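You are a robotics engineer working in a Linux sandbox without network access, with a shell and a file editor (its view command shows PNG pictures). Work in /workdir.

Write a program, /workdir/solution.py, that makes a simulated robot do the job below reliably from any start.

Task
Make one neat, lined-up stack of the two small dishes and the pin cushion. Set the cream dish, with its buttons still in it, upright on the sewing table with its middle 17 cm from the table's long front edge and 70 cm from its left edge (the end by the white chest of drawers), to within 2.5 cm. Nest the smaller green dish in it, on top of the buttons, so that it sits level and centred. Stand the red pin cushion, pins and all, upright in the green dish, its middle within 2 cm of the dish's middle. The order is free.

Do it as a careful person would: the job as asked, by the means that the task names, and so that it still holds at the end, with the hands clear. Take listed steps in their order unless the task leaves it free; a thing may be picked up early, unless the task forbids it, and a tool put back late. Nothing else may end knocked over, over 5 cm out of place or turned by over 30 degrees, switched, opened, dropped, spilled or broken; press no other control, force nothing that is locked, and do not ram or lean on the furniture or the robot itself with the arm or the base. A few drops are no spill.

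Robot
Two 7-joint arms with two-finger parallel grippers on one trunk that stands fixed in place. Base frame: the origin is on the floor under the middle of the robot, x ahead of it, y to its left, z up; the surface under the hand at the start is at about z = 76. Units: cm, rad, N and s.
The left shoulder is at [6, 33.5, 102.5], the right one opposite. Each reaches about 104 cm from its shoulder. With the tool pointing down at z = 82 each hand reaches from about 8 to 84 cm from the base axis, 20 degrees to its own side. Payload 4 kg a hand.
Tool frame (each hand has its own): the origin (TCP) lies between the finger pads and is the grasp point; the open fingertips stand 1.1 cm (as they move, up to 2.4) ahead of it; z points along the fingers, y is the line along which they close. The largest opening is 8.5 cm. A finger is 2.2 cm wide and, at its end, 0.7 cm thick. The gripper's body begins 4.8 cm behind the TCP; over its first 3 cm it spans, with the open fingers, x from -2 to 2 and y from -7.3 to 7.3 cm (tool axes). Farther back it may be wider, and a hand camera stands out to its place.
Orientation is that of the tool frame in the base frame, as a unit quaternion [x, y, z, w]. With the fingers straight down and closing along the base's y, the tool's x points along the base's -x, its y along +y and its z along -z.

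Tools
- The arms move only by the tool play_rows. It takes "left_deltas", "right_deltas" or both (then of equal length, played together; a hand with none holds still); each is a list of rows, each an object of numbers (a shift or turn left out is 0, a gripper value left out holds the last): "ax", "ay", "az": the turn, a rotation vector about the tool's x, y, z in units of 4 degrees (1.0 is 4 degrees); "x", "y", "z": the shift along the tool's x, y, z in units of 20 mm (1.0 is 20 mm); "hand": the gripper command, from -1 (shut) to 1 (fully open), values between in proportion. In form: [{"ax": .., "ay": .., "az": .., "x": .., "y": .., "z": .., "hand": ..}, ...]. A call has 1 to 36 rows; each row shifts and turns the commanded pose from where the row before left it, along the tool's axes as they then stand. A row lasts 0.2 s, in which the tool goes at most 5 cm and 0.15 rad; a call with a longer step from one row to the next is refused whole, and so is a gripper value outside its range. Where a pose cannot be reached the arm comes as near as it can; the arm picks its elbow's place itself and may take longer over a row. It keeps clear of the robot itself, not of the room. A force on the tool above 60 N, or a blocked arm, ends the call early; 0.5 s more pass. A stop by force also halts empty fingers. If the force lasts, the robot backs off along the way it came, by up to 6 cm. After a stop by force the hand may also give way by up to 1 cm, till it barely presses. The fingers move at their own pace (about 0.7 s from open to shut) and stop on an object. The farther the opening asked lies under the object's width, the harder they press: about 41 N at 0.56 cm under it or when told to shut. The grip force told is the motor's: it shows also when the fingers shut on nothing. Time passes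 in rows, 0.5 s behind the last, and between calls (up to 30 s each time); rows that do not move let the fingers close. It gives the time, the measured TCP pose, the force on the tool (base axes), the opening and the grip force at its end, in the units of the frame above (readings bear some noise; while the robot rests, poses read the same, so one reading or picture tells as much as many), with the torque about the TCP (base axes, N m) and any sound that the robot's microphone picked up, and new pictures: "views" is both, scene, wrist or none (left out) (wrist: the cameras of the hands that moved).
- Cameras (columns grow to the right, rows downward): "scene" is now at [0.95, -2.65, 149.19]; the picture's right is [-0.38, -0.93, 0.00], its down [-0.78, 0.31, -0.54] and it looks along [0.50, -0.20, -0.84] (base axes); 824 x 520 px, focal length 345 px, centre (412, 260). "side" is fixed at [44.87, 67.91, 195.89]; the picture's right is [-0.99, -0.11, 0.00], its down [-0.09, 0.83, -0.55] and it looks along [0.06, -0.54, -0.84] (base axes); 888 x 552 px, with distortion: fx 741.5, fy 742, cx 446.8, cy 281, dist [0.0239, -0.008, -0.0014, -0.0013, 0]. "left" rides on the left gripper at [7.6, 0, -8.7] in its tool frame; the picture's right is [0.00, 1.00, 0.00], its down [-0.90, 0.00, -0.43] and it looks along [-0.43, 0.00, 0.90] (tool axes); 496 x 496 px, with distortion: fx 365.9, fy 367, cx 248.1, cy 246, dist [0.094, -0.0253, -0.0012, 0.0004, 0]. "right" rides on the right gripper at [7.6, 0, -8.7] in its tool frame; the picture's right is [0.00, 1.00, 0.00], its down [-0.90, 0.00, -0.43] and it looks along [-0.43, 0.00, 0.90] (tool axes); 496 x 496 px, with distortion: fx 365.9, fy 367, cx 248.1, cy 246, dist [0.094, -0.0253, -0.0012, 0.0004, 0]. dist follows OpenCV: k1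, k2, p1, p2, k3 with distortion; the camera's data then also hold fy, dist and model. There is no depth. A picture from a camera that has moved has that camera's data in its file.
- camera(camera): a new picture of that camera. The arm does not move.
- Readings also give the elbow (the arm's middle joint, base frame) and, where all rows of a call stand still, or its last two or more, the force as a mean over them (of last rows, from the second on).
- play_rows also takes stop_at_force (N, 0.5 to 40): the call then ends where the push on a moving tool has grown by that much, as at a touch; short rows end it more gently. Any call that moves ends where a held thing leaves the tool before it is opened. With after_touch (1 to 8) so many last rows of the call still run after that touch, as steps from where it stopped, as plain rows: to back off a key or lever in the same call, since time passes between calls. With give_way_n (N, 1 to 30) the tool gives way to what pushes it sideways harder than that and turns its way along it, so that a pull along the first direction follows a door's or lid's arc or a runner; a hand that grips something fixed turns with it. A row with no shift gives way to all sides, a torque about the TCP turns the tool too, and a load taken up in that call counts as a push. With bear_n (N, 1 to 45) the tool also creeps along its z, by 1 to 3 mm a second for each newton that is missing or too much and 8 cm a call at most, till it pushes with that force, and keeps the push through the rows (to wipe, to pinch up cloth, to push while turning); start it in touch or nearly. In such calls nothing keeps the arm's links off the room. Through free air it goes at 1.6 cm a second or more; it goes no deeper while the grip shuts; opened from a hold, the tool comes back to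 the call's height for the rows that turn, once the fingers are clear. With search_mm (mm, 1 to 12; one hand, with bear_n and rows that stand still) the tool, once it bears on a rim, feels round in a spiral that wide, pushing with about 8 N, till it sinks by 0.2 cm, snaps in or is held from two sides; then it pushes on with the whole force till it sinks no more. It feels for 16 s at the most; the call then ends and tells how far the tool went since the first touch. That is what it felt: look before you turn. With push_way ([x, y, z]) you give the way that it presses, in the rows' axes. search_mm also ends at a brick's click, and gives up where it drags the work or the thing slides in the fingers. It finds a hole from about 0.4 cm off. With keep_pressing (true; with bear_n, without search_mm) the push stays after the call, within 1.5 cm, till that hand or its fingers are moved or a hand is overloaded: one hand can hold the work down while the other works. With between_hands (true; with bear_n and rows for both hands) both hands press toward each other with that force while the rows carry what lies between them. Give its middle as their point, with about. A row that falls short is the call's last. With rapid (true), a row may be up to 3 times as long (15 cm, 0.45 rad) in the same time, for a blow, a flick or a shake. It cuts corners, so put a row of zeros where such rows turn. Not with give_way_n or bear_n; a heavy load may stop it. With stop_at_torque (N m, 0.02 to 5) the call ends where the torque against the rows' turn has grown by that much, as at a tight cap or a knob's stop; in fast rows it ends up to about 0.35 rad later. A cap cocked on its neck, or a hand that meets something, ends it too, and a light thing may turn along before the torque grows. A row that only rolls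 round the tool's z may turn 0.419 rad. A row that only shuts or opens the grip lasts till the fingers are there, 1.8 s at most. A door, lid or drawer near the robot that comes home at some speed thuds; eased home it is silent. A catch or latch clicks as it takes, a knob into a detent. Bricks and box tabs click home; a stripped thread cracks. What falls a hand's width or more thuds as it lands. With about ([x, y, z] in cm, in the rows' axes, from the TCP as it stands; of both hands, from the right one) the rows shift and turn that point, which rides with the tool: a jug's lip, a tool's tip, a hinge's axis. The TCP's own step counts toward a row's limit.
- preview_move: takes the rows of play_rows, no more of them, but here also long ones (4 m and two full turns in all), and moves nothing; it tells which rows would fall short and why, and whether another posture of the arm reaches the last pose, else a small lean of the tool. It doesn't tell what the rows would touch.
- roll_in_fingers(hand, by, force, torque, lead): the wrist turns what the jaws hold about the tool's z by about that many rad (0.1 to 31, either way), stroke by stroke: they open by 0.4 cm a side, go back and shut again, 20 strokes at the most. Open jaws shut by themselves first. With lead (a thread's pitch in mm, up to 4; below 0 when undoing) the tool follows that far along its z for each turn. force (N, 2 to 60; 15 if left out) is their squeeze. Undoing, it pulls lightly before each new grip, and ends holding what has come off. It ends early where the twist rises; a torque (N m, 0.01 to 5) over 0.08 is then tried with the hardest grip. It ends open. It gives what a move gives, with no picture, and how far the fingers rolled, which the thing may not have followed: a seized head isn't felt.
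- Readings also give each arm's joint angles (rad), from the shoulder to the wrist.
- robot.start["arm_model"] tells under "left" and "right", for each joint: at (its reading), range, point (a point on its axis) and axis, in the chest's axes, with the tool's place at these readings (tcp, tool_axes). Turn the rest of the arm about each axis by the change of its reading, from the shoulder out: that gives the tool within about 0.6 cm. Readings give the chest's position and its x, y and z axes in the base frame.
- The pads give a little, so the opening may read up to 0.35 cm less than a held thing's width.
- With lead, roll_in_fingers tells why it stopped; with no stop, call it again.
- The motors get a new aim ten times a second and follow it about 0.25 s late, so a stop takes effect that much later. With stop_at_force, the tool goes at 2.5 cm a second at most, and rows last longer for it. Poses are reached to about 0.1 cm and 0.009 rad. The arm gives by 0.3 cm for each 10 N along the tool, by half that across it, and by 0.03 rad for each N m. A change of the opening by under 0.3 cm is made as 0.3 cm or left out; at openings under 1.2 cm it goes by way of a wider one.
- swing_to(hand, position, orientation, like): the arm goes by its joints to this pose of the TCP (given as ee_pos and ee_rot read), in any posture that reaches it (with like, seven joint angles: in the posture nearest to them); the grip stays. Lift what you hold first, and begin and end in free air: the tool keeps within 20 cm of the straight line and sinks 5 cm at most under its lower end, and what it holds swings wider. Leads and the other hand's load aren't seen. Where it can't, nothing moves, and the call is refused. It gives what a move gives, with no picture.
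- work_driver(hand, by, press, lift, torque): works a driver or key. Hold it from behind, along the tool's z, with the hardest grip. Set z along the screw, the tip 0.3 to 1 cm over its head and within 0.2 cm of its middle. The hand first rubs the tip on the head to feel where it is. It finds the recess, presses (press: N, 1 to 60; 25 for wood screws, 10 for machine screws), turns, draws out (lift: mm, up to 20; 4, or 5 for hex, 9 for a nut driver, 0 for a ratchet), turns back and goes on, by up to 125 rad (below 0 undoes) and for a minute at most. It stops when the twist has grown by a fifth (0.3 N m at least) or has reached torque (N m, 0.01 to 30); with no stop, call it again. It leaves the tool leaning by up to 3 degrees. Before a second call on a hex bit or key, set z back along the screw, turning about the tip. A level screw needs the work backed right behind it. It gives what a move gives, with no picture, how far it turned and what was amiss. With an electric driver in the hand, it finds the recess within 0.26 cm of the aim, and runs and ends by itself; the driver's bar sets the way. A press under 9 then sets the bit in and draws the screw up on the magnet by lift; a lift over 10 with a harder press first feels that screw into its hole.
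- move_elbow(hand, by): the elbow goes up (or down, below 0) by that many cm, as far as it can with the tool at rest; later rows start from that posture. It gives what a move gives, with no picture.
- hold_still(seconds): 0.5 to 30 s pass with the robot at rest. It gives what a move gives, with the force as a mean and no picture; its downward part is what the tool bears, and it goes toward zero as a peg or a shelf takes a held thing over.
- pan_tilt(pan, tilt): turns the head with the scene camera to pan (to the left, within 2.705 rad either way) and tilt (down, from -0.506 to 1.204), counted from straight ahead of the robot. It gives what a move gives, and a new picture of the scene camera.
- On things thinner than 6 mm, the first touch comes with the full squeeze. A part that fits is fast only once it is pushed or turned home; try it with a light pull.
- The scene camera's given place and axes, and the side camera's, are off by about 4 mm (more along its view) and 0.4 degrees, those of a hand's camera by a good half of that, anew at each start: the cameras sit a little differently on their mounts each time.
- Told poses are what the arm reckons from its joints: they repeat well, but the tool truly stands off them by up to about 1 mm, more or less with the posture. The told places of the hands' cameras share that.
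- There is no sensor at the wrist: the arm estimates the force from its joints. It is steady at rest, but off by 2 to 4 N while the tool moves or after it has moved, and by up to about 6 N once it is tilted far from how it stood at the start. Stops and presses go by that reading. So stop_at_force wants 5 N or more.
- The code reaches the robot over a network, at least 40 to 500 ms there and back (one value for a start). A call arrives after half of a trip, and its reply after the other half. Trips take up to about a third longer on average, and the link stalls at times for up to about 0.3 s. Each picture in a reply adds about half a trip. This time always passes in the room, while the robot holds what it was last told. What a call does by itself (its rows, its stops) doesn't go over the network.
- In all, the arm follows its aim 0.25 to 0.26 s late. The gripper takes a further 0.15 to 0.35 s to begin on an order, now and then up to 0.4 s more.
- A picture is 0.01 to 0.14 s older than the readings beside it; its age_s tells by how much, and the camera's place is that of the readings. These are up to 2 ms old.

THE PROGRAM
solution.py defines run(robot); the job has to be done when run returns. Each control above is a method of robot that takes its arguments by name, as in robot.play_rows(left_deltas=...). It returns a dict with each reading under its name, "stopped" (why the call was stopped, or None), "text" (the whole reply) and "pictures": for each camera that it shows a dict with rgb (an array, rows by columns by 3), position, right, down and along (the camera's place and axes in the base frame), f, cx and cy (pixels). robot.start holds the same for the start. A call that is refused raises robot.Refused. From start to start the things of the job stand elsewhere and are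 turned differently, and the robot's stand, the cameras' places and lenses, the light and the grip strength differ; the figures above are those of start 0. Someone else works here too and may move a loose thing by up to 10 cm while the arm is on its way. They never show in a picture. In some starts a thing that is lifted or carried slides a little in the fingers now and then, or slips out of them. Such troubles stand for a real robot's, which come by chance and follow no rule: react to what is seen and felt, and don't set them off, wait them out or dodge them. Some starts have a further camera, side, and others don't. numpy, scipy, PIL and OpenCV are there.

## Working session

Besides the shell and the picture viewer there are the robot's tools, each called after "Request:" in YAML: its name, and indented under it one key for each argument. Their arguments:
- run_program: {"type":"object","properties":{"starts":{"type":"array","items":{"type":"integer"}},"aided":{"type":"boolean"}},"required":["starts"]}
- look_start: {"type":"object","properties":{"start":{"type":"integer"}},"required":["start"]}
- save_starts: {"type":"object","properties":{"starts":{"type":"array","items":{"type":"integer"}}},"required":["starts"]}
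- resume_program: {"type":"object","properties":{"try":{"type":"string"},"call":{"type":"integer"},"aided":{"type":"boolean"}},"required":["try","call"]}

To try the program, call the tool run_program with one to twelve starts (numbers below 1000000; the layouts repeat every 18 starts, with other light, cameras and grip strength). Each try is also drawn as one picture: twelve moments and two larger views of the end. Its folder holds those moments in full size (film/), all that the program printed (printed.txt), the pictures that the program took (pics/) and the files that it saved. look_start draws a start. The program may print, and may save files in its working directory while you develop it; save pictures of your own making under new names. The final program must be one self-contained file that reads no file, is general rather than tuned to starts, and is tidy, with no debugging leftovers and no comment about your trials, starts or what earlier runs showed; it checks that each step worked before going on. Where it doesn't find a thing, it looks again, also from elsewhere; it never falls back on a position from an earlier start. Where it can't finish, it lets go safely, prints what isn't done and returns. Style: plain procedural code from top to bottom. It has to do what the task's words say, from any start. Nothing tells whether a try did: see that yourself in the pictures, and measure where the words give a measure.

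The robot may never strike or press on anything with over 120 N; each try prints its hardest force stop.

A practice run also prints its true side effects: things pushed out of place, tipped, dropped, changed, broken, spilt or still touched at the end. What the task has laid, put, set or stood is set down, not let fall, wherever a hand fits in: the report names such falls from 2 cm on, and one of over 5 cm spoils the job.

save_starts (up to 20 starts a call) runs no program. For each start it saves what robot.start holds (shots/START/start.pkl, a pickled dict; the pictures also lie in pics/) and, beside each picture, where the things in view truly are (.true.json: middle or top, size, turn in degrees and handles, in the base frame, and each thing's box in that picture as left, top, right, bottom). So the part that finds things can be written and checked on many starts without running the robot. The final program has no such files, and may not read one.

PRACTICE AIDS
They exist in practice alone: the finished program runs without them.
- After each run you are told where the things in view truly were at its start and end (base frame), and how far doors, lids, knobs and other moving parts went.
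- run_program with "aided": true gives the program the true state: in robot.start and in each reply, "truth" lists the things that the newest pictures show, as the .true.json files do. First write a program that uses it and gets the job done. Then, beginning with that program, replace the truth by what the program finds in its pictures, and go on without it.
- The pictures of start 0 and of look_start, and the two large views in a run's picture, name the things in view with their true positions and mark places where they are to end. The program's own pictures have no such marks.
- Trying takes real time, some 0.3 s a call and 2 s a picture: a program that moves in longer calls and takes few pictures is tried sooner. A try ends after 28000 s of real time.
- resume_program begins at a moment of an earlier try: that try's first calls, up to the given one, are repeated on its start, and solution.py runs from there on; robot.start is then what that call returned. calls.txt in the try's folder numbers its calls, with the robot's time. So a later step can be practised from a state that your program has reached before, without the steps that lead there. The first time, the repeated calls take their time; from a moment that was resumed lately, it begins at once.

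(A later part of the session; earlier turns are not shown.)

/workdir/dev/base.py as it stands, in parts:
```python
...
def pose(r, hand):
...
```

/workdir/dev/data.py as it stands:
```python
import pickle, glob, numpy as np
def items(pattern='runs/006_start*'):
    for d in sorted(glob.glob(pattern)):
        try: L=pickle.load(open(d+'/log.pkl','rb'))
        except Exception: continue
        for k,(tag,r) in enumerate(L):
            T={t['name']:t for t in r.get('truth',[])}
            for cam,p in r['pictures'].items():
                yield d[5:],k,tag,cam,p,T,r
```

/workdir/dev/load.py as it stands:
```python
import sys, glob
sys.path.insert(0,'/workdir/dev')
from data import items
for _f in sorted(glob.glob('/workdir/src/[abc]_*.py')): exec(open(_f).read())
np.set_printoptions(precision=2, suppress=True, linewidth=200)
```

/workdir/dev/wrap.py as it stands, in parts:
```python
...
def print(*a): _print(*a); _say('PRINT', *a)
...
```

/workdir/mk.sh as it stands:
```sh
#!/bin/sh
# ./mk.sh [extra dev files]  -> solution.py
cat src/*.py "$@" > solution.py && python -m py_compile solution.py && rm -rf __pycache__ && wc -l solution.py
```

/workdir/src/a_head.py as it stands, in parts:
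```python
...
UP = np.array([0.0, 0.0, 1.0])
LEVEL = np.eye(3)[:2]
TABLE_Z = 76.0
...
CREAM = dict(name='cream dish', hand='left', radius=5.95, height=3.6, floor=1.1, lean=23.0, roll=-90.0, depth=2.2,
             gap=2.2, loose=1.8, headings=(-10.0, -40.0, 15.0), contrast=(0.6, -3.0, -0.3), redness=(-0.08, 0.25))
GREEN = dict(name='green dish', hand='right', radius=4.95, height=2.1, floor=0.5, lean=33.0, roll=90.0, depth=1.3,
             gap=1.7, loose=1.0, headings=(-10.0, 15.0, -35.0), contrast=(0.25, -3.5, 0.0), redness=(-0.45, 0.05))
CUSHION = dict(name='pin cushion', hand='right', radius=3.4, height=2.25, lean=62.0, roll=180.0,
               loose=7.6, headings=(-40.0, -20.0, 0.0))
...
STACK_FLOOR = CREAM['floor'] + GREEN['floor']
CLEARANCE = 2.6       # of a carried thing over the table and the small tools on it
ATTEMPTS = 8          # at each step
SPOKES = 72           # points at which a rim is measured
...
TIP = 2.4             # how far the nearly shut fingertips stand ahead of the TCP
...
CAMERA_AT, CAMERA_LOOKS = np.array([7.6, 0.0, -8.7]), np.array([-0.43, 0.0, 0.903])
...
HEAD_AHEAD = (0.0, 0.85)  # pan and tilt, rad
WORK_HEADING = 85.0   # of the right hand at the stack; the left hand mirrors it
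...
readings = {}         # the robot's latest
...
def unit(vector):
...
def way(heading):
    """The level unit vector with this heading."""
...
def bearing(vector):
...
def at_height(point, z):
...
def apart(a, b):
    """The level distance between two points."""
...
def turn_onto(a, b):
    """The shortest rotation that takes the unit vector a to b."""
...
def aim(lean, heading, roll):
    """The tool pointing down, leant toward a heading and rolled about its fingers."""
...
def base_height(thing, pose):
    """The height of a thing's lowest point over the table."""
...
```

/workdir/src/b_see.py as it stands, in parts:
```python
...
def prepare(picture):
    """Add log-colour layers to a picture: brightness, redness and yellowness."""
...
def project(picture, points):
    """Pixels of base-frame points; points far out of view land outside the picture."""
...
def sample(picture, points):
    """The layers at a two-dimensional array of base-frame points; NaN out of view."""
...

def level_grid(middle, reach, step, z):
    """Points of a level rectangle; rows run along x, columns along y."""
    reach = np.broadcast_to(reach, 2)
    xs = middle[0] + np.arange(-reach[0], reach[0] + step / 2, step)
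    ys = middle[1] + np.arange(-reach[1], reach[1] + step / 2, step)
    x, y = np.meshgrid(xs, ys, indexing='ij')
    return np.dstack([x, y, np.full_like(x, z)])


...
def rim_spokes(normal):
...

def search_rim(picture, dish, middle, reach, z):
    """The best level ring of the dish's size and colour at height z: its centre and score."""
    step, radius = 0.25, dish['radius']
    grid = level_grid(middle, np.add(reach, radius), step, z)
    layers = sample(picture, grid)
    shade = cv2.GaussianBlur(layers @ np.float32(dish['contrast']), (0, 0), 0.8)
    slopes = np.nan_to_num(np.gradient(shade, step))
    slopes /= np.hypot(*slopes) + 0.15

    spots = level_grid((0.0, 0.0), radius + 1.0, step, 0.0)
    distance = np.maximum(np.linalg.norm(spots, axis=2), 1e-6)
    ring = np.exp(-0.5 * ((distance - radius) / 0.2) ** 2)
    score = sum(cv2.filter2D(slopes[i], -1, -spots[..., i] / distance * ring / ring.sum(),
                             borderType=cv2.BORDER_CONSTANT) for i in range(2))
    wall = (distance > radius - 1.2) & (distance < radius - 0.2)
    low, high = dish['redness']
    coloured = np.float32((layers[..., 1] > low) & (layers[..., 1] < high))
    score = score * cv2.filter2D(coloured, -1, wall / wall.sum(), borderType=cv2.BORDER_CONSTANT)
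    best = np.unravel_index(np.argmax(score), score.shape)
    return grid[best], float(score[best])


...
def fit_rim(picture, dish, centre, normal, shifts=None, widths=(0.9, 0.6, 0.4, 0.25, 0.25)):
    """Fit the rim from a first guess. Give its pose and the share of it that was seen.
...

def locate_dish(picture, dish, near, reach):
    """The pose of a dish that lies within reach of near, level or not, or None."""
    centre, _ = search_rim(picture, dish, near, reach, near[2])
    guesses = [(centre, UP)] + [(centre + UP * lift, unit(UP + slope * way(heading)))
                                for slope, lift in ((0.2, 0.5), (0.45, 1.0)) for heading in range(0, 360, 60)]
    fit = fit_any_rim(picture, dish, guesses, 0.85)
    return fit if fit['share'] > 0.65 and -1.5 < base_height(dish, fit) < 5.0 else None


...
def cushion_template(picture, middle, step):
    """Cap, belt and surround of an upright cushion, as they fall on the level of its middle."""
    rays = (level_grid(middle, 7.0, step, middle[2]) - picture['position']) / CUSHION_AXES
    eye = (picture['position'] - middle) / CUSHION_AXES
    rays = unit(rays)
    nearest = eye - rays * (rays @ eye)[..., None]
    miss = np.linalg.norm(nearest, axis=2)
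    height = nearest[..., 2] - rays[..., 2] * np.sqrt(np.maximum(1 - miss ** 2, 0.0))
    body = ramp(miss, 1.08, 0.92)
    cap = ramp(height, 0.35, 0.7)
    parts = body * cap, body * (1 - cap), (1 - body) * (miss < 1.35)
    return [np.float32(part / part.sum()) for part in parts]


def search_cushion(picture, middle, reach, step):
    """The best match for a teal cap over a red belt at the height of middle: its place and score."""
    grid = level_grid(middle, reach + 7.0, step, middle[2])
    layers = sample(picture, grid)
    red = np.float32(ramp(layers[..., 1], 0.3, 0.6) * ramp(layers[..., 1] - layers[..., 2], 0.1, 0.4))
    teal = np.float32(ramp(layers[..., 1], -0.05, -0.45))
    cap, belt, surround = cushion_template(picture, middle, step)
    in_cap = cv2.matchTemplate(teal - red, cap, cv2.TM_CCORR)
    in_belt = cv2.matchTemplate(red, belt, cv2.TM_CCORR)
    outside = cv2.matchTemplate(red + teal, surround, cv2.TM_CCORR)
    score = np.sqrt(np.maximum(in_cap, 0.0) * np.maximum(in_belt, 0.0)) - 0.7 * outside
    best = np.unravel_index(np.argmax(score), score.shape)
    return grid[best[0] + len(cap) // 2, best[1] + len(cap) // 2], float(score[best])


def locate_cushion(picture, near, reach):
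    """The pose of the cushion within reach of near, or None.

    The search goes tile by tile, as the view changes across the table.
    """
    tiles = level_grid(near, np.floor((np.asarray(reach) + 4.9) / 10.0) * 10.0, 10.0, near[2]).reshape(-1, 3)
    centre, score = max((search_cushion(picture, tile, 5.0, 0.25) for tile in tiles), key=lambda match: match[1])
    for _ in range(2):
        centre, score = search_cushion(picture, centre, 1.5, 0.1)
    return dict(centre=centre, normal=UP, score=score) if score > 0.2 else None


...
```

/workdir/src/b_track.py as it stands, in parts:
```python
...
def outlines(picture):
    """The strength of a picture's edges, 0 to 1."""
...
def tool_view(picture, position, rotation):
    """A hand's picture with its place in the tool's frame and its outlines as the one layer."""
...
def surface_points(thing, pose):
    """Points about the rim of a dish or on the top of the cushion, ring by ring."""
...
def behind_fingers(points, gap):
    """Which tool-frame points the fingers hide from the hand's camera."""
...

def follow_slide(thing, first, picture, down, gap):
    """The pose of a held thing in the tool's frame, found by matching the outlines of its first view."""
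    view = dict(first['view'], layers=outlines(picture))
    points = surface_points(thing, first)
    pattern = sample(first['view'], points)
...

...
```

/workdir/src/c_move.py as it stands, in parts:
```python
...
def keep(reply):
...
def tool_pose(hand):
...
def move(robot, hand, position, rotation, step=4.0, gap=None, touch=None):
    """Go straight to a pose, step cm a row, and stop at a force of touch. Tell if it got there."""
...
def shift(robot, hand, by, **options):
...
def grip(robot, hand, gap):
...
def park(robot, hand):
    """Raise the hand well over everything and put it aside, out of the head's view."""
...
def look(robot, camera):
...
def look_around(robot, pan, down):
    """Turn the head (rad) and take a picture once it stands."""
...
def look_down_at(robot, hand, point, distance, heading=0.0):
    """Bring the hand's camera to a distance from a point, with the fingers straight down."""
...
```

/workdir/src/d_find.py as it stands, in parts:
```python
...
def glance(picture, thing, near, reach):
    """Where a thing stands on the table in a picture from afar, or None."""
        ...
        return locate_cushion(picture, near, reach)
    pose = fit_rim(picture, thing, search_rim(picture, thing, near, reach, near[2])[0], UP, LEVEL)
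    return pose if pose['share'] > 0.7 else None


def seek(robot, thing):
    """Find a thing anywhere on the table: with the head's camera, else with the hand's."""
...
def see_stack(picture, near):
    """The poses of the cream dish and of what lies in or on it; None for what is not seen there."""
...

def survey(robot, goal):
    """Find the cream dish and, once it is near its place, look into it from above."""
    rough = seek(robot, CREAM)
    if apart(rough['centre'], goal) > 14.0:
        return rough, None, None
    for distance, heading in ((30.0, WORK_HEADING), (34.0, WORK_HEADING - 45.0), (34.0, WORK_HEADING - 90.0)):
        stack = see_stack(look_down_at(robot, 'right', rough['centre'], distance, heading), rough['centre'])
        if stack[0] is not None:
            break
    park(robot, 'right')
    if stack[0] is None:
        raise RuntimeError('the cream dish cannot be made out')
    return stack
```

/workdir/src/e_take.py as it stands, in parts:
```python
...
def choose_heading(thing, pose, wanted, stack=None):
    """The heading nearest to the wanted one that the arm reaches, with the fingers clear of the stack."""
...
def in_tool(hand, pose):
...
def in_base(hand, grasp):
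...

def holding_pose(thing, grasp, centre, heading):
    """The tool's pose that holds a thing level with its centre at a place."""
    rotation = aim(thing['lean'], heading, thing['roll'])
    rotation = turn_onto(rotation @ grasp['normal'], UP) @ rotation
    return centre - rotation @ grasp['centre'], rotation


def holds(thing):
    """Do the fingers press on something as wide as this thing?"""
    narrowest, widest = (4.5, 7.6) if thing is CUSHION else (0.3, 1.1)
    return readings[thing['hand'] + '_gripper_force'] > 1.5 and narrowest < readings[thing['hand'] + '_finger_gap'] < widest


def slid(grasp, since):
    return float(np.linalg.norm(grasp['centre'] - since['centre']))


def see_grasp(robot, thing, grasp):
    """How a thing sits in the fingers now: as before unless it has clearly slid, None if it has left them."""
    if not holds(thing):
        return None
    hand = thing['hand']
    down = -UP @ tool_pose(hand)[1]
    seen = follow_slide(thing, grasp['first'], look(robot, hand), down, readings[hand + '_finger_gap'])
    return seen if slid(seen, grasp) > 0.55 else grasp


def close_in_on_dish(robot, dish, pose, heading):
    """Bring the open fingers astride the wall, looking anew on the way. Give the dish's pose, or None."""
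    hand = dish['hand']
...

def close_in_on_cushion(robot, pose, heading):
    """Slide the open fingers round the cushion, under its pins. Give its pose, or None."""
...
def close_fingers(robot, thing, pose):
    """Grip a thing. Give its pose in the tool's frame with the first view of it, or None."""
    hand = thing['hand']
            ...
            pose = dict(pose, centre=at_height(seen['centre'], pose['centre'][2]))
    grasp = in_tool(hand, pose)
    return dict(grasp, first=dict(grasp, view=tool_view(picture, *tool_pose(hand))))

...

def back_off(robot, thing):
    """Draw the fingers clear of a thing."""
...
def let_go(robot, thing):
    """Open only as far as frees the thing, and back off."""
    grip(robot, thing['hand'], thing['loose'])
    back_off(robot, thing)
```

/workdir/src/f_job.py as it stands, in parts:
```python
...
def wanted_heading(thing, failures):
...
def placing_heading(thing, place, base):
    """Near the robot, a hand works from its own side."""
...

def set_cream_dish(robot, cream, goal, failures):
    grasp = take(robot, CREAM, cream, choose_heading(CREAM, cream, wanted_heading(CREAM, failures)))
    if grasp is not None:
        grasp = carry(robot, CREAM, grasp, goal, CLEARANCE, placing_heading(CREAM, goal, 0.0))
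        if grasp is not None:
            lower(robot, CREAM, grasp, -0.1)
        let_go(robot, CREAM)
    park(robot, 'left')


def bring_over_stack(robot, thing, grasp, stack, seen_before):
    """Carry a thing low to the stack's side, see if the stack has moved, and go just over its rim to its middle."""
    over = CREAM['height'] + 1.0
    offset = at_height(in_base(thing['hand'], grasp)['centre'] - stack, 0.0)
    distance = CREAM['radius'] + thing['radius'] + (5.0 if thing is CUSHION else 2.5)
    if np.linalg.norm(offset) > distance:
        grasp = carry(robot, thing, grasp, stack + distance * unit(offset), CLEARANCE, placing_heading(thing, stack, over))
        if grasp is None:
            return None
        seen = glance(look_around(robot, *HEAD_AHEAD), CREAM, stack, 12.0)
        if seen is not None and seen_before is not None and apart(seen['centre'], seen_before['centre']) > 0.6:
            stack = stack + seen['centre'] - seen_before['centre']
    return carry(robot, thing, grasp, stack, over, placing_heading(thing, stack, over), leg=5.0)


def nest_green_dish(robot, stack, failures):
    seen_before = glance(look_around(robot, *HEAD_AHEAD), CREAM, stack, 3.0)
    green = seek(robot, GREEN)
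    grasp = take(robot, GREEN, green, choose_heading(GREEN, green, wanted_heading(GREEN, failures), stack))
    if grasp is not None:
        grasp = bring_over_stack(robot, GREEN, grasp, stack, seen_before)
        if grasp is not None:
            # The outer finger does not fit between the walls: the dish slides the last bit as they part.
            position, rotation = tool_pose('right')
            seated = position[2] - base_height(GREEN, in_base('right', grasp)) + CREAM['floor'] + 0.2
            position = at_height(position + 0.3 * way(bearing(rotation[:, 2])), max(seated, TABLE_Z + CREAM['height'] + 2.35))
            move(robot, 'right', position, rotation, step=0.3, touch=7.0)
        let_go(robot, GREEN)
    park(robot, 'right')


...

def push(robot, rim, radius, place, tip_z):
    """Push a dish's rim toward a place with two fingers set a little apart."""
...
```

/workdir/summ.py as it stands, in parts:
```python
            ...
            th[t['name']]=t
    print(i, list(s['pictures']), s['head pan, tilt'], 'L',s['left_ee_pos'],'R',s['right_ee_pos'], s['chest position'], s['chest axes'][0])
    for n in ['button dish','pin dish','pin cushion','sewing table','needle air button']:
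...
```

View /workdir/v/a.png

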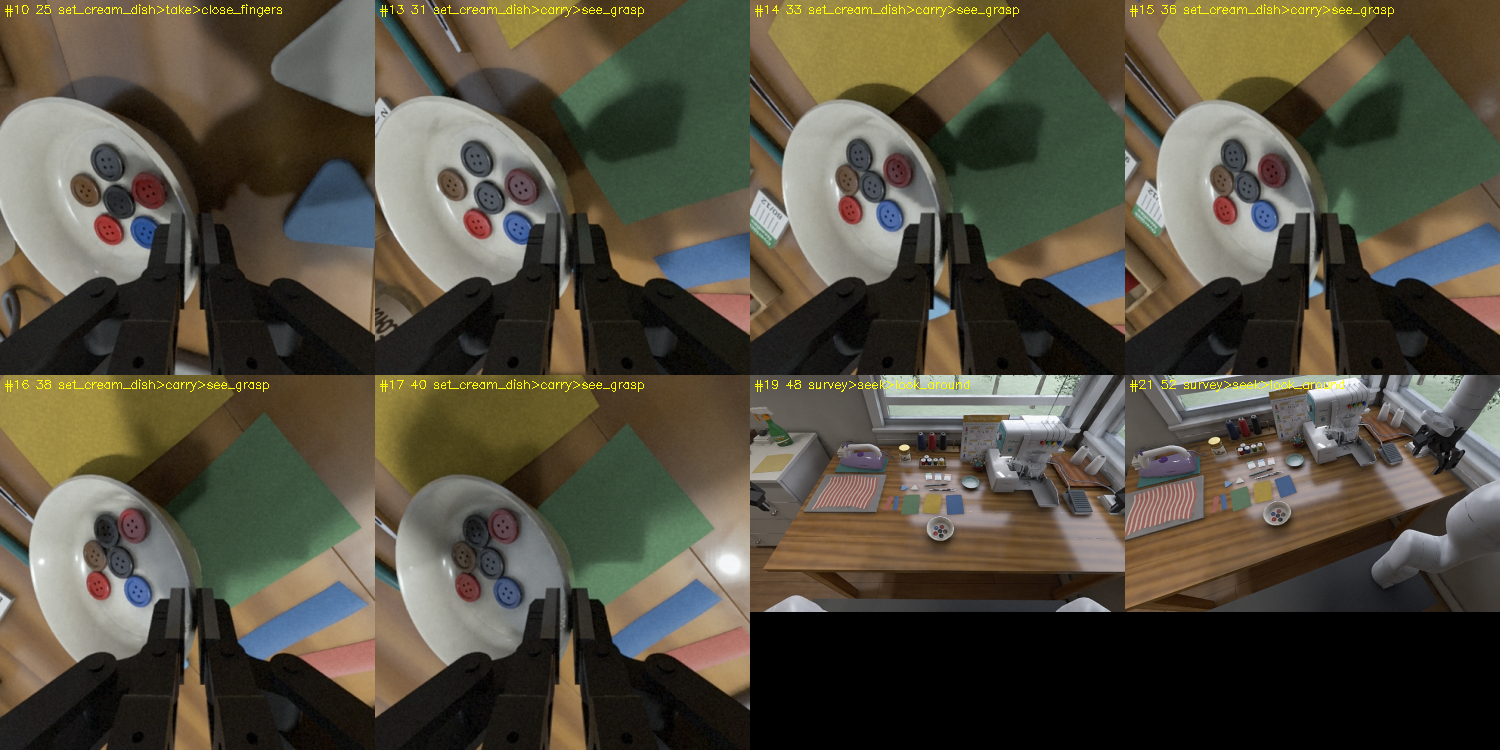

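```bash
cd /workdir; cat > dev/t_glance.py <<'E'
exec(open('/workdir/dev/load.py').read())
import collections
R=collections.defaultdict(list)
for run,k,tag,cam,p,T,r in items('runs/01*_start*'):
    if cam!='scene' or 'seek' not in tag: continue
    P=prepare(p); top=np.array(T['sewing table']['top']) if 'sewing table' in T else None
    if top is None: continue
    for th,name in ((CREAM,'button dish'),(GREEN,'pin dish')):
        if name not in T: continue
        c=np.array(T[name]['centre']); near=at_height(top+[25.5,40,0],TABLE_Z+th['height'])
        if th is GREEN and c[2]>77.8: continue
        q,s=search_rim(P,th,near,(34,50),near[2]); f=fit_rim(P,th,q,UP,LEVEL); e=apart(f['centre'],c)
        R[th['name']+(' true' if e<2.5 else ' WRONG')].append((round(f['share'],2),round(s,2)))
        # hide it
        Q=dict(P,layers=P['layers'].copy()); px=project(P,c[None,None])[0,0]; d=np.linalg.norm(c-P['position'])
        m=np.zeros(P['layers'].shape[:2],np.uint8); cv2.circle(m,tuple(int(x) for x in px),int(8*P['f']/d),1,-1); Q['layers'][m>0]=[4,.4,.4]
        q,s=search_rim(Q,th,near,(34,50),near[2]); f=fit_rim(Q,th,q,UP,LEVEL)
        R[th['name']+' false'].append((round(f['share'],2),round(s,2)))
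for k,v in sorted(R.items()):
    v=np.array(v); print(k,len(v),'share',np.percentile(v[:,0],[0,5,50,95,100]),'score',np.percentile(v[:,1],[0,5,50,95,100]))
E
python dev/t_glance.py
```

```text
cream dish WRONG 7 share [0.29 0.29 0.35 0.39 0.39] score [0.47 0.47 0.47 0.48 0.48]
cream dish false 56 share [0.21 0.28 0.36 0.44 0.46] score [0.35 0.39 0.43 0.47 0.48]
cream dish true 49 share [0.65 0.68 0.93 1.   1.  ] score [0.45 0.49 0.71 0.86 0.88]
green dish false 27 share [0.24 0.26 0.31 0.36 0.38] score [0.44 0.44 0.49 0.52 0.52]
green dish true 27 share [0.83 0.86 0.97 1.   1.  ] score [0.86 0.86 0.87 0.91 0.91]
```

```bash
cd /workdir; python - <<'E'
s=open('src/b_see.py').read()
s=s.replace('''    """The best level ring of the dish's size and colour at height z: its centre and score."""
    step, radius = 0.25, dish['radius']
    grid = level_grid(middle, np.add(reach, radius), step, z)''','''    """The centres of the best few level rings of the dish's size and colour, at the height of middle."""
    step, radius = 0.25, dish['radius']
    grid = level_grid(middle, np.add(reach, radius), step)''')
s=s.replace("def search_rim(picture, dish, middle, reach, z):","def search_rim(picture, dish, middle, reach):")
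s=s.replace('''    best = np.unravel_index(np.argmax(score), score.shape)
    return grid[best], float(score[best])
''','''    peaks = score >= cv2.dilate(score, np.ones((17, 17), np.uint8))
    return grid[peaks][np.argsort(-score[peaks])[:6]]
''')
s=s.replace("spots = level_grid((0.0, 0.0), radius + 1.0, step, 0.0)","spots = level_grid(np.zeros(3), radius + 1.0, step)")
s=s.replace("def level_grid(middle, reach, step, z):","def level_grid(middle, reach, step):").replace("np.full_like(x, z)","np.full_like(x, middle[2])")
s=s.replace("level_grid(middle, 7.0, step, middle[2])","level_grid(middle, 7.0, step)").replace("level_grid(middle, reach + 7.0, step, middle[2])","level_grid(middle, reach + 7.0, step)").replace("10.0, 10.0, near[2])","10.0, 10.0)")
s=s.replace('''def locate_dish(picture, dish, near, reach):
    """The pose of a dish that lies within reach of near, level or not, or None."""
    centre, _ = search_rim(picture, dish, near, reach, near[2])
''','''def best_level_rim(picture, dish, near, reach):
    fits = [fit_rim(picture, dish, centre, UP, LEVEL) for centre in search_rim(picture, dish, near, reach)]
    return max(fits, key=lambda fit: fit['share'] - 0.02 * fits.index(fit))


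def locate_dish(picture, dish, near, reach):
    """The pose of a dish that lies within reach of near, level or not, or None."""
    centre = search_rim(picture, dish, near, reach)[0]
''')
s=s.replace('''def best_level_rim(picture, dish, near, reach):
    fits = [fit_rim(picture, dish, centre, UP, LEVEL) for centre in search_rim(picture, dish, near, reach)]
    return max(fits, key=lambda fit: fit['share'] - 0.02 * fits.index(fit))


''','')
open('src/b_see.py','w').write(s)
s=open('src/d_find.py').read()
s=s.replace('''    pose = fit_rim(picture, thing, search_rim(picture, thing, near, reach, near[2])[0], UP, LEVEL)
    return pose if pose['share'] > 0.7 else None''','''    fits = [fit_rim(picture, thing, centre, UP, LEVEL) for centre in search_rim(picture, thing, near, reach)]
    best = max(fits, key=lambda fit: fit['share'])
    return best if best['share'] > 0.58 else None''')
open('src/d_find.py','w').write(s)
s=open('dev/t_glance.py').read()
s=s.replace("q,s=search_rim(P,th,near,(34,50),near[2]); f=fit_rim(P,th,q,UP,LEVEL)","s,f=G(P,th,near)").replace("q,s=search_rim(Q,th,near,(34,50),near[2]); f=fit_rim(Q,th,q,UP,LEVEL)","s,f=G(Q,th,near)")
s=s.replace("R=collections","G=lambda P,th,near: max(enumerate(fit_rim(P,th,c,UP,LEVEL) for c in search_rim(P,th,near,(34,50))),key=lambda x:x[1]['share'])\nR=collections")
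s=s.replace("        # hide it","        if e>2.5 or f['share']<.7: print(run,k-1,th['name'],f['share'],e,s)")
open('dev/t_glance.py','w').write(s)
E
sed -i 's/\[abc\]_/[abcd]_/' dev/load.py; time python dev/t_glance.py
```

```text
010_start15 59 cream dish 0.6944444444444444 0.5685978261407815 0
010_start16 5 cream dish 0.6805555555555556 1.3835358555235655 0
010_start16 19 cream dish 0.6805555555555556 0.732922064105044 0
010_start16 20 cream dish 0.6527777777777778 0.6498788033314974 0
010_start16 24 cream dish 0.6805555555555556 0.9992073224326385 0
010_start16 39 cream dish 0.6666666666666666 0.8175906815709271 1
010_start16 40 cream dish 0.6805555555555556 0.6667837395631036 2
010_start16 41 cream dish 0.6666666666666666 0.8896261589584676 1
010_start16 45 cream dish 0.625 0.7957497564771909 1
010_start16 64 cream dish 0.4305555555555556 33.03505302049959 5
010_start16 65 cream dish 0.4861111111111111 52.685653657118486 2
010_start16 66 cream dish 0.4583333333333333 27.279533399750445 1
cream dish WRONG 3 share [0.43 0.43 0.46 0.49 0.49] score [1.  1.1 2.  4.7 5. ]
cream dish false 56 share [0.32 0.35 0.42 0.51 0.53] score [0. 0. 1. 5. 5.]
cream dish true 53 share [0.62 0.67 0.92 1.   1.  ] score [0. 0. 0. 1. 2.]
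green dish false 27 share [0.31 0.31 0.35 0.43 0.46] score [0.  0.  1.  4.7 5. ]
green dish true 27 share [0.83 0.86 0.97 1.   1.  ] score [0. 0. 0. 0. 0.]
real	0m34.012s
user	0m31.973s
sys	0m0.536s
```

```bash
cd /workdir; cat > dev/t_x.py <<'E'
exec(open('/workdir/dev/load.py').read())
ims=[];seen=set()
for run,k,tag,cam,p,T,r in items('runs/0[01][09]_start*'):
    if cam!='scene' or 'survey>seek' not in tag or 'pin cushion' not in T or T['pin cushion']['centre'][2]<79.5 or run in seen: continue
    seen.add(run); P=prepare(p); c=at_height(T['button dish']['centre'],79.6)
    f=fit_rim(P,CREAM,c,UP,LEVEL)
    L=sample(P,f['centre']+rim_spokes(UP)[None]*np.array([5.6,7.0])[:,None,None])
    print(run,round(p['f']),'%.2f'%f['share'],np.median(L[0],0),np.median(L[1],0))
    px=project(P,level_grid(c,9,.075)[::-1,::-1]).astype(np.float32); ims.append(cv2.remap(p['rgb'][:,:,::-1].copy(),px,None,cv2.INTER_CUBIC))
ims+=[ims[0]*0]*(-len(ims)%6)
cv2.imwrite('v/a.png',np.vstack([np.hstack(ims[i:i+6]) for i in range(0,len(ims),6)]))
E
python dev/t_x.py
```

```text
009_start10 342 0.96 [4.65 0.13 0.19] [4.37 0.35 0.35]
009_start11 308 0.82 [4.5  0.07 0.11] [4.35 0.27 0.27]
009_start13 394 0.60 [4.34 0.08 0.13] [4.14 0.31 0.28]
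010_start12 406 0.93 [4.59 0.2  0.21] [4.28 0.48 0.43]
010_start14 322 0.83 [4.59 0.1  0.11] [4.36 0.37 0.38]
010_start15 340 0.71 [4.48 0.11 0.15] [4.53 0.28 0.23]
010_start16 394 0.58 [4.34 0.03 0.05] [4.22 0.25 0.18]
010_start17 371 1.00 [4.44 0.08 0.1 ] [4.5  0.22 0.14]
010_start3 359 0.75 [4.57 0.11 0.12] [4.66 0.27 0.18]
010_start8 384 0.78 [ 4.82 -0.02  0.06] [4.58 0.24 0.32]
010_start9 406 0.94 [4.56 0.11 0.18] [4.29 0.39 0.42]
```

View /workdir/v/a.png

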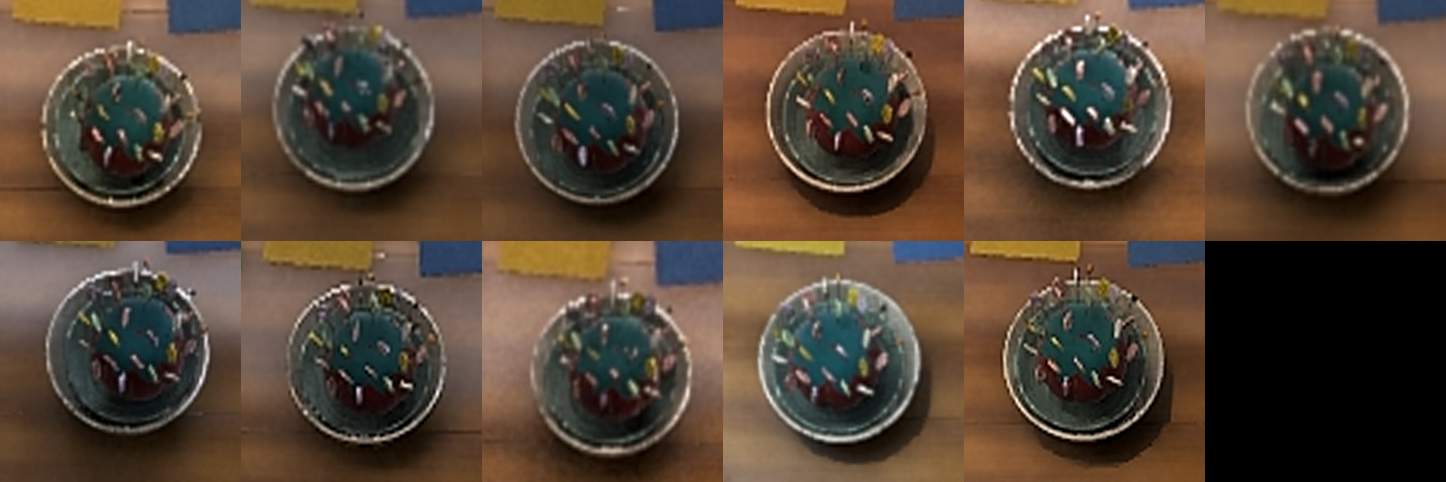

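```bash
cd /workdir; python - <<'E'
s=open('src/d_find.py').read()
i=s.index('def survey')
s=s[:i]+'''def survey(robot, goal):
    """Look from above at the place for the stack. If the cream dish is not there, find it."""
    near = at_height(goal, TABLE_Z + CREAM['height'])
    for distance, heading in ((30.0, WORK_HEADING), (34.0, WORK_HEADING - 45.0), (34.0, WORK_HEADING - 90.0)):
        stack = see_stack(look_down_at(robot, 'right', near, distance, heading), near)
        park(robot, 'right')
        if stack[0] is not None:
            return stack
        cream = seek(robot, CREAM)
        near = cream['centre']
        if apart(near, goal) > 14.0:
            return cream, None, None
    raise RuntimeError('the cream dish cannot be made out')
'''
open('src/d_find.py','w').write(s)

s=open('src/b_track.py').read()
i=s.index('def follow_slide')
s=s[:i]+'''def measure_slide(thing, grasp, picture, down, gap):
    """How far a held thing has shifted in the tool's frame, by matching the outlines of its first view."""
    view = dict(grasp['view'], layers=outlines(picture))
    points = surface_points(thing, grasp)
    pattern = sample(grasp['view'], points)
    shown = np.isfinite(pattern) & ~behind_fingers(points, gap)
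    points, pattern = points[shown][None], pattern[shown]
    pivot = grasp['centre'] if thing is CUSHION else np.array([0.0, 0.0, TIP - 0.5])

    def moved(change, spots):
        return pivot + change[:3] + (spots - pivot) @ Rotation.from_rotvec(change[3:] / 5.0).as_matrix().T

    def match(change):
        edges = sample(view, moved(change, points))[0]
        seen = np.isfinite(edges)
        likeness = np.corrcoef(pattern[seen], edges[seen])[0, 1] if seen.mean() > 0.6 else 0.0
        return likeness - 0.02 * np.linalg.norm(change)

    # It slides down between the pads; the cushion may roll there, and a dish may droop.
    slope = unit(down * [1.0, 0.0, 1.0])
    if thing is CUSHION:
        turns = np.outer(np.arange(-1.5, 1.6, 0.25), [0.0, 1.0, 0.0])
    else:
        turns = np.outer(np.arange(0.0, 1.6, 0.125), unit(np.cross(grasp['centre'] - pivot, down)))
    change = max((np.r_[slide * slope, turn] for slide in np.arange(-0.2, 2.5, 0.1) for turn in turns), key=match)
    steps = np.vstack([np.zeros(6), np.eye(6)[[0, 2, 3, 4]], -np.eye(6)[[0, 2, 3, 4]]])
    for size in (0.1,) * 5 + (0.05,) * 3:
        change = max(change + size * steps, key=match)
    return moved(change, grasp['centre']) - grasp['centre']
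'''
open('src/b_track.py','w').write(s)
E
cat > dev/t_track.py <<'E'
exec(open('/workdir/dev/load.py').read())
def tool(p):
    z=np.array([-.4295,0,.9031]); d=np.array([-.9031,0,-.4295])
    R=np.column_stack([p['right'],p['down'],p['along']])@np.array([[0,1,0],d,z]); return p['position']-R@CAMERA_AT,R
def seqs(pattern):
    cur=[]
    for run,k,tag,cam,p,T,r in items(pattern):
        if cam=='scene': continue
        trk='see_grasp' in tag or 'see_slide' in tag or 'close_fingers' in tag
        if 'cream held' in tag or ('cream' in tag and trk): th,name,dz=CREAM,'button dish',1.8
        elif 'green held' in tag or ('green' in tag and trk): th,name,dz=GREEN,'pin dish',1.05
        elif tag in('cushion gripped','cushion held') or ('cushion' in tag and trk): th,name,dz=CUSHION,'pin cushion',0
        else:
            if cur: yield cur
            cur=[]; continue
        if name not in T: continue
        t,R=tool(p); cur.append(dict(run=run,k=k-1,th=th,p=p,t=t,R=R,c=R.T@(np.array(T[name]['centre'])+UP*dz-t),tilt=T[name]['tilt']))
    if cur: yield cur
E={}
for S in seqs(sys.argv[1] if len(sys.argv)>1 else 'runs/0*_start*'):
    s=S[0]; th=s['th']; g=dict(centre=s['c'],normal=s['R'].T@UP,view=tool_view(prepare(s['p']),s['t'],s['R'])); out=''; worst=0
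    for s in S[1:]:
        m=np.linalg.norm(measure_slide(th,g,prepare(s['p']),-s['R'].T@UP,6.5 if th is CUSHION else .6)); t=np.linalg.norm(s['c']-g['centre'])
        if t<.35: E.setdefault(th['name'],[]).append(m)
        worst=max(worst,m,t); out+='%.1f/%.1f%s '%(m,t,'t%d'%s['tilt'] if s['tilt']>3 else '')
    if worst>.5: print(s['run'],th['name'][:5],out)
for k,v in E.items(): print(k,len(v),np.percentile(v,[50,90,99,100]))
E
time python dev/t_track.py
```

```text
006_start3 cream 3.3/5.2 
006_start3 green 3.5/6.6 
006_start7 cream 1.3/1.1 1.3/1.0 
006_start7 green 0.7/5.4t6 
008_start7 pin c 0.0/0.1 0.0/0.1 0.0/0.1 0.0/0.1 0.0/0.1 0.3/0.3t5 0.1/0.5t5 0.3/0.5t5 0.4/0.6t5 0.4/0.7t9 0.4/0.7t9 0.4/0.7t9 
010_start12 cream 0.3/0.3 0.3/0.2 0.5/0.3 0.5/0.3 0.5/0.4 0.5/0.4 0.6/0.3 0.6/0.4 0.6/0.4 
010_start14 cream 0.1/0.1 0.1/0.3 0.4/0.2 0.4/0.3 0.4/0.3 0.4/0.3 0.5/0.3 0.3/0.3 
010_start15 cream 0.1/0.2 0.3/0.2 0.3/0.3 1.0/1.0 1.0/0.9 1.1/0.9 0.9/1.0 1.1/0.9 1.0/1.0 
010_start17 green 0.1/0.1 0.0/0.0 0.0/0.1 0.0/0.2 0.1/0.2 0.5/0.7 0.5/0.7 0.8/0.7 
010_start3 pin c 0.0/0.1 0.0/0.1 0.0/0.1 0.0/0.1 0.3/0.3 0.2/0.3 0.3/0.3 0.5/0.5 0.5/0.5t4 0.5/0.5t4 0.5/0.5t4 
010_start8 cream 0.0/0.1 0.2/0.3 0.3/0.3 1.8/1.8t10 1.8/1.8t10 0.8/1.7t19 0.5/1.5t23 
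cream dish 112 [0.15 0.38 0.5  0.55]
green dish 123 [0.06 0.16 0.25 0.37]
pin cushion 156 [0.   0.1  0.3  0.33]
real	0m55.221s
user	0m53.070s
sys	0m0.640s
```

```bash
cd /workdir; python - <<'E'
s=open('src/e_take.py').read()
i=s.index('def holding_pose'); j=s.index('def close_in_on_dish')
s=s[:i]+'''def holding_pose(thing, grasp, centre, heading):
    """The tool's pose that holds a thing level with its centre at a place."""
    rotation = aim(thing['lean'], heading, thing['roll'])
    rotation = turn_onto(rotation @ grasp['normal'], UP) @ rotation
    return centre - rotation @ (grasp['centre'] + grasp['slide']), rotation


def holds(thing):
    """Do the fingers press on something as wide as this thing?"""
    narrowest, widest = (4.5, 7.6) if thing is CUSHION else (0.3, 1.2)
    hand = thing['hand']
    return readings[hand + '_gripper_force'] > 1.5 and narrowest < readings[hand + '_finger_gap'] < widest


def still_held(robot, thing, grasp, play):
    """Look how far a thing has slid in the fingers and note it in its grasp. Is that less than play?"""
    if not holds(thing):
        print('The %s has slipped out of the fingers.' % thing['name'])
        return False
    hand = thing['hand']
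    down = -UP @ tool_pose(hand)[1]
    grasp['slide'] = measure_slide(thing, grasp, look(robot, hand), down, readings[hand + '_finger_gap'])
    if np.linalg.norm(grasp['slide']) > play:
        print('The %s has slid in the fingers; putting it down to take it anew.' % thing['name'])
        return False
    return True


'''+s[j:]
i=s.index("    grasp = in_tool(hand, pose)\n"); j=s.index('def back_off')
s=s[:i]+'''    return dict(in_tool(hand, pose), slide=np.zeros(3), view=tool_view(picture, *tool_pose(hand)))


def take(robot, thing, pose, heading):
    """Grip a thing and lift it. Give its grasp, or None with the fingers clear."""
    if thing is CUSHION:
        pose = close_in_on_cushion(robot, pose, heading)
    else:
        pose = close_in_on_dish(robot, thing, pose, heading)
    if pose is None:
        print('The %s is not where it was, or the way to it is not free.' % thing['name'])
        back_off(robot, thing)
        return None
    grasp = close_fingers(robot, thing, pose)
    if grasp is None:
        print('The fingers missed the %s.' % thing['name'])
    else:
        shift(robot, thing['hand'], CLEARANCE * UP, step=0.5)
        if still_held(robot, thing, grasp, PLAY):
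            return grasp
    put_down(robot, thing, grasp, base_height(thing, pose))
    return None


def carry(robot, thing, grasp, place, base, heading, leg=7.0, play=PLAY):
    """Carry a thing level till its base is that high over a place, leg by leg. Tell if it got there.

    A slide of less than play is made up for on the next leg.
    """
    hand = thing['hand']
    start, first_heading = in_base(hand, grasp)['centre'], bearing(tool_pose(hand)[1][:, 2])
    legs = int(np.ceil(max(apart(start, place) / leg, abs(heading - first_heading) / 25.0, 1e-3)))
    for done in np.arange(1, legs + 1) / legs:
        centre = at_height(start + done * (place - start), TABLE_Z + base + thing['height'])
        position, rotation = holding_pose(thing, grasp, centre, first_heading + done * (heading - first_heading))
        rise = position[2] - tool_pose(hand)[0][2]
        if rise > 0.6:
            shift(robot, hand, rise * UP, step=1.0)
        arrived = holds(thing) and move(robot, hand, position, rotation, step=1.5)
        if not (still_held(robot, thing, grasp, play) and arrived):
            return False
    return True


def put_down(robot, thing, grasp, base):
    """Lower what the fingers hold till it touches or its base is that high, and let go."""
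    if holds(thing):
        drop = base_height(thing, in_base(thing['hand'], grasp)) - base + 0.1
        shift(robot, thing['hand'], -max(drop, 0.0) * UP, step=0.3, touch=7.0)
    let_go(robot, thing)


'''+s[j:]
s=s.replace('"""Grip a thing. Give its pose in the tool\'s frame with the first view of it, or None."""','"""Grip a thing. Give its grasp (its pose in the tool\'s frame and a first view of it), or None."""')
open('src/e_take.py','w').write(s)

s=open('src/f_job.py').read()
i=s.index('def set_cream_dish'); j=s.index('def push')
s=s[:i]+'''def set_cream_dish(robot, cream, goal, failures):
    last_heading = placing_heading(CREAM, goal, 0.0)
    grasp = take(robot, CREAM, cream, choose_heading(CREAM, cream, wanted_heading(CREAM, failures)))
    if grasp is not None:
        carry(robot, CREAM, grasp, goal, CLEARANCE, last_heading)
        put_down(robot, CREAM, grasp, 0.0)
    park(robot, 'left')


def bring_over_stack(robot, thing, grasp, stack, seen_before):
    """Carry a thing low to the stack's side, see if the stack has moved, and go just over its rim to its middle.

    Tell if it got there. Over the rim there is nowhere to put it down, so every slide is made up for.
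    """
    over = CREAM['height'] + 1.0
    offset = at_height(in_base(thing['hand'], grasp)['centre'] - stack, 0.0)
    distance = CREAM['radius'] + thing['radius'] + (5.0 if thing is CUSHION else 3.0)
    if np.linalg.norm(offset) > distance:
        side = stack + distance * unit(offset)
        if not carry(robot, thing, grasp, side, CLEARANCE, placing_heading(thing, stack, over)):
            return False
        seen = glance(look_around(robot, *HEAD_AHEAD), CREAM, stack, 12.0)
        if seen is not None and seen_before is not None and apart(seen['centre'], seen_before['centre']) > 0.8:
            print('The stack has been moved; going to where it is now.')
            stack = stack + seen['centre'] - seen_before['centre']
    return carry(robot, thing, grasp, stack, over, placing_heading(thing, stack, over), leg=5.0, play=np.inf)


def nest_green_dish(robot, stack, failures):
    seen_before = glance(look_around(robot, *HEAD_AHEAD), CREAM, stack, 3.0)
    green = seek(robot, GREEN)
    grasp = take(robot, GREEN, green, choose_heading(GREEN, green, wanted_heading(GREEN, failures), stack))
    if grasp is not None and bring_over_stack(robot, GREEN, grasp, stack, seen_before):
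        # The outer finger does not fit between the walls: the dish slides the last bit as the fingers part.
        position, rotation = tool_pose('right')
        position = at_height(position + 0.3 * way(bearing(rotation[:, 2])), TABLE_Z + CREAM['height'] + 2.35)
        move(robot, 'right', position, rotation, step=0.3, touch=7.0)
        let_go(robot, GREEN)
    elif grasp is not None:
        put_down(robot, GREEN, grasp, 0.0)
    park(robot, 'right')


def stand_cushion(robot, stack, cushion, failures):
    """Fetch the cushion from the table or, if it is given, shift it within the green dish."""
    seen_before = glance(look_around(robot, *HEAD_AHEAD), CREAM, stack, 3.0)
    if cushion is None:
        cushion = seek(robot, CUSHION)
        heading = choose_heading(CUSHION, cushion, wanted_heading(CUSHION, failures), stack)
    else:
        heading = placing_heading(CUSHION, cushion['centre'], STACK_FLOOR)
    grasp = take(robot, CUSHION, cushion, heading)
    if grasp is not None:
        # From beside the machine it has to come straight out before the hand turns.
        held = in_base('right', grasp)['centre']
        free = apart(held, stack) < 35.0 or carry(robot, CUSHION, grasp, held - 12.0 * way(heading), CLEARANCE, heading)
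        there = free and bring_over_stack(robot, CUSHION, grasp, stack, seen_before)
        put_down(robot, CUSHION, grasp, STACK_FLOOR if there else 0.0)
    park(robot, 'right')


'''+s[j:]
open('src/f_job.py','w').write(s)
s=open('src/a_head.py').read()
s=s.replace("ATTEMPTS = 8          # at each step","PLAY = 0.7            # how far a thing may slide in the fingers before it is taken anew\nATTEMPTS = 10         # at each step")
open('src/a_head.py','w').write(s)
s=open('dev/wrap.py').read()
s=s.replace("follow_slide","measure_slide")
open('dev/wrap.py','w').write(s)
E
sed -i "s/'see_slide' in tag/'still_held' in tag/" dev/t_track.py; ./mk.sh dev/wrap.py; grep -n "lower(\|slid(\|see_grasp" src/*
```

```text
995 solution.py
```

```bash
cd /workdir; python - <<'E'
s=open('src/e_take.py').read()
s=s.replace("    grip(robot, thing['hand'], thing['loose'])\n","    grip(robot, thing['hand'], max(thing['loose'], readings[thing['hand'] + '_finger_gap'] + 0.4))\n")
open('src/e_take.py','w').write(s)
E
cat > dev/mkfault.py <<'E'
"""mkfault.py 'dict start->[faults]' -> dev/fault.py ; fault=(kind,thing,dist)"""
import sys,pickle
F=eval(sys.argv[1]); K={tuple(pickle.load(open('/workdir/shots/%d/start.pkl'%s,'rb'))['right_ee_pos']):f for s,f in F.items()}
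open('/workdir/dev/fault.py','w').write('''

_K=%r
_F=[]
_sh, _fg, _sl, _bos, _run2 = still_held, find_goal, steps_left, bring_over_stack, run
_G={}
def find_goal(robot):
    _G['goal']=_fg(robot); return _G['goal']
def still_held(robot, thing, grasp, play):
    d=apart(in_base(thing['hand'],grasp)['centre'],_G['goal'])
    for f in _F:
        if f[0] in ('drop','slid') and thing['name'].split()[-2 if thing is not CUSHION else -1]==f[1] and d<f[2] and holds(thing):
            _F.remove(f); print('FAULT',f,'at %%.1f'%%d)
            if f[0]=='slid': return False
            g=readings[thing['hand']+'_finger_gap']
            grip(robot,thing['hand'],g+(1.2 if thing is CUSHION else .8)); keep(robot.hold_still(seconds=0.5)); grip(robot,thing['hand'],5.7 if thing is CUSHION else 0.0)
            break
    return _sh(robot,thing,grasp,play)
def steps_left(goal,cream,green,cushion):
    for f in _F:
        if f[0]=='goal' and (green if f[1]=='green' else cushion) is not None:
            _F.remove(f); print('FAULT',f); goal+=np.array(f[2]); break
    return _sl(goal,cream,green,cushion)
def bring_over_stack(robot,thing,grasp,stack,seen):
    for f in _F:
        if f[0]=='off' and f[1] in thing['name']:
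            _F.remove(f); print('FAULT',f); stack=stack+np.array(f[2]); break
    return _bos(robot,thing,grasp,stack,seen)
def run(robot):
    k=min(_K,key=lambda k:np.linalg.norm(np.subtract(k,robot.start['right_ee_pos']))); _F.extend(_K[k]); _run2(robot)
''' % K)
E
python dev/mkfault.py "{0:[('drop','cream',35),('drop','green',32),('drop','cushion',25),('goal','cushion',[2,-3,0])], 1:[('slid','cream',8),('slid','green',15),('drop','green',6),('slid','cushion',16),('off','cushion',[1.8,0,0])], 2:[('drop','green',10),('drop','cushion',6)], 4:[('goal','green',[-2.5,2,0]),('drop','cushion',11)]}"; ./mk.sh dev/wrap.py dev/fault.py
```

```text
1025 solution.py
```

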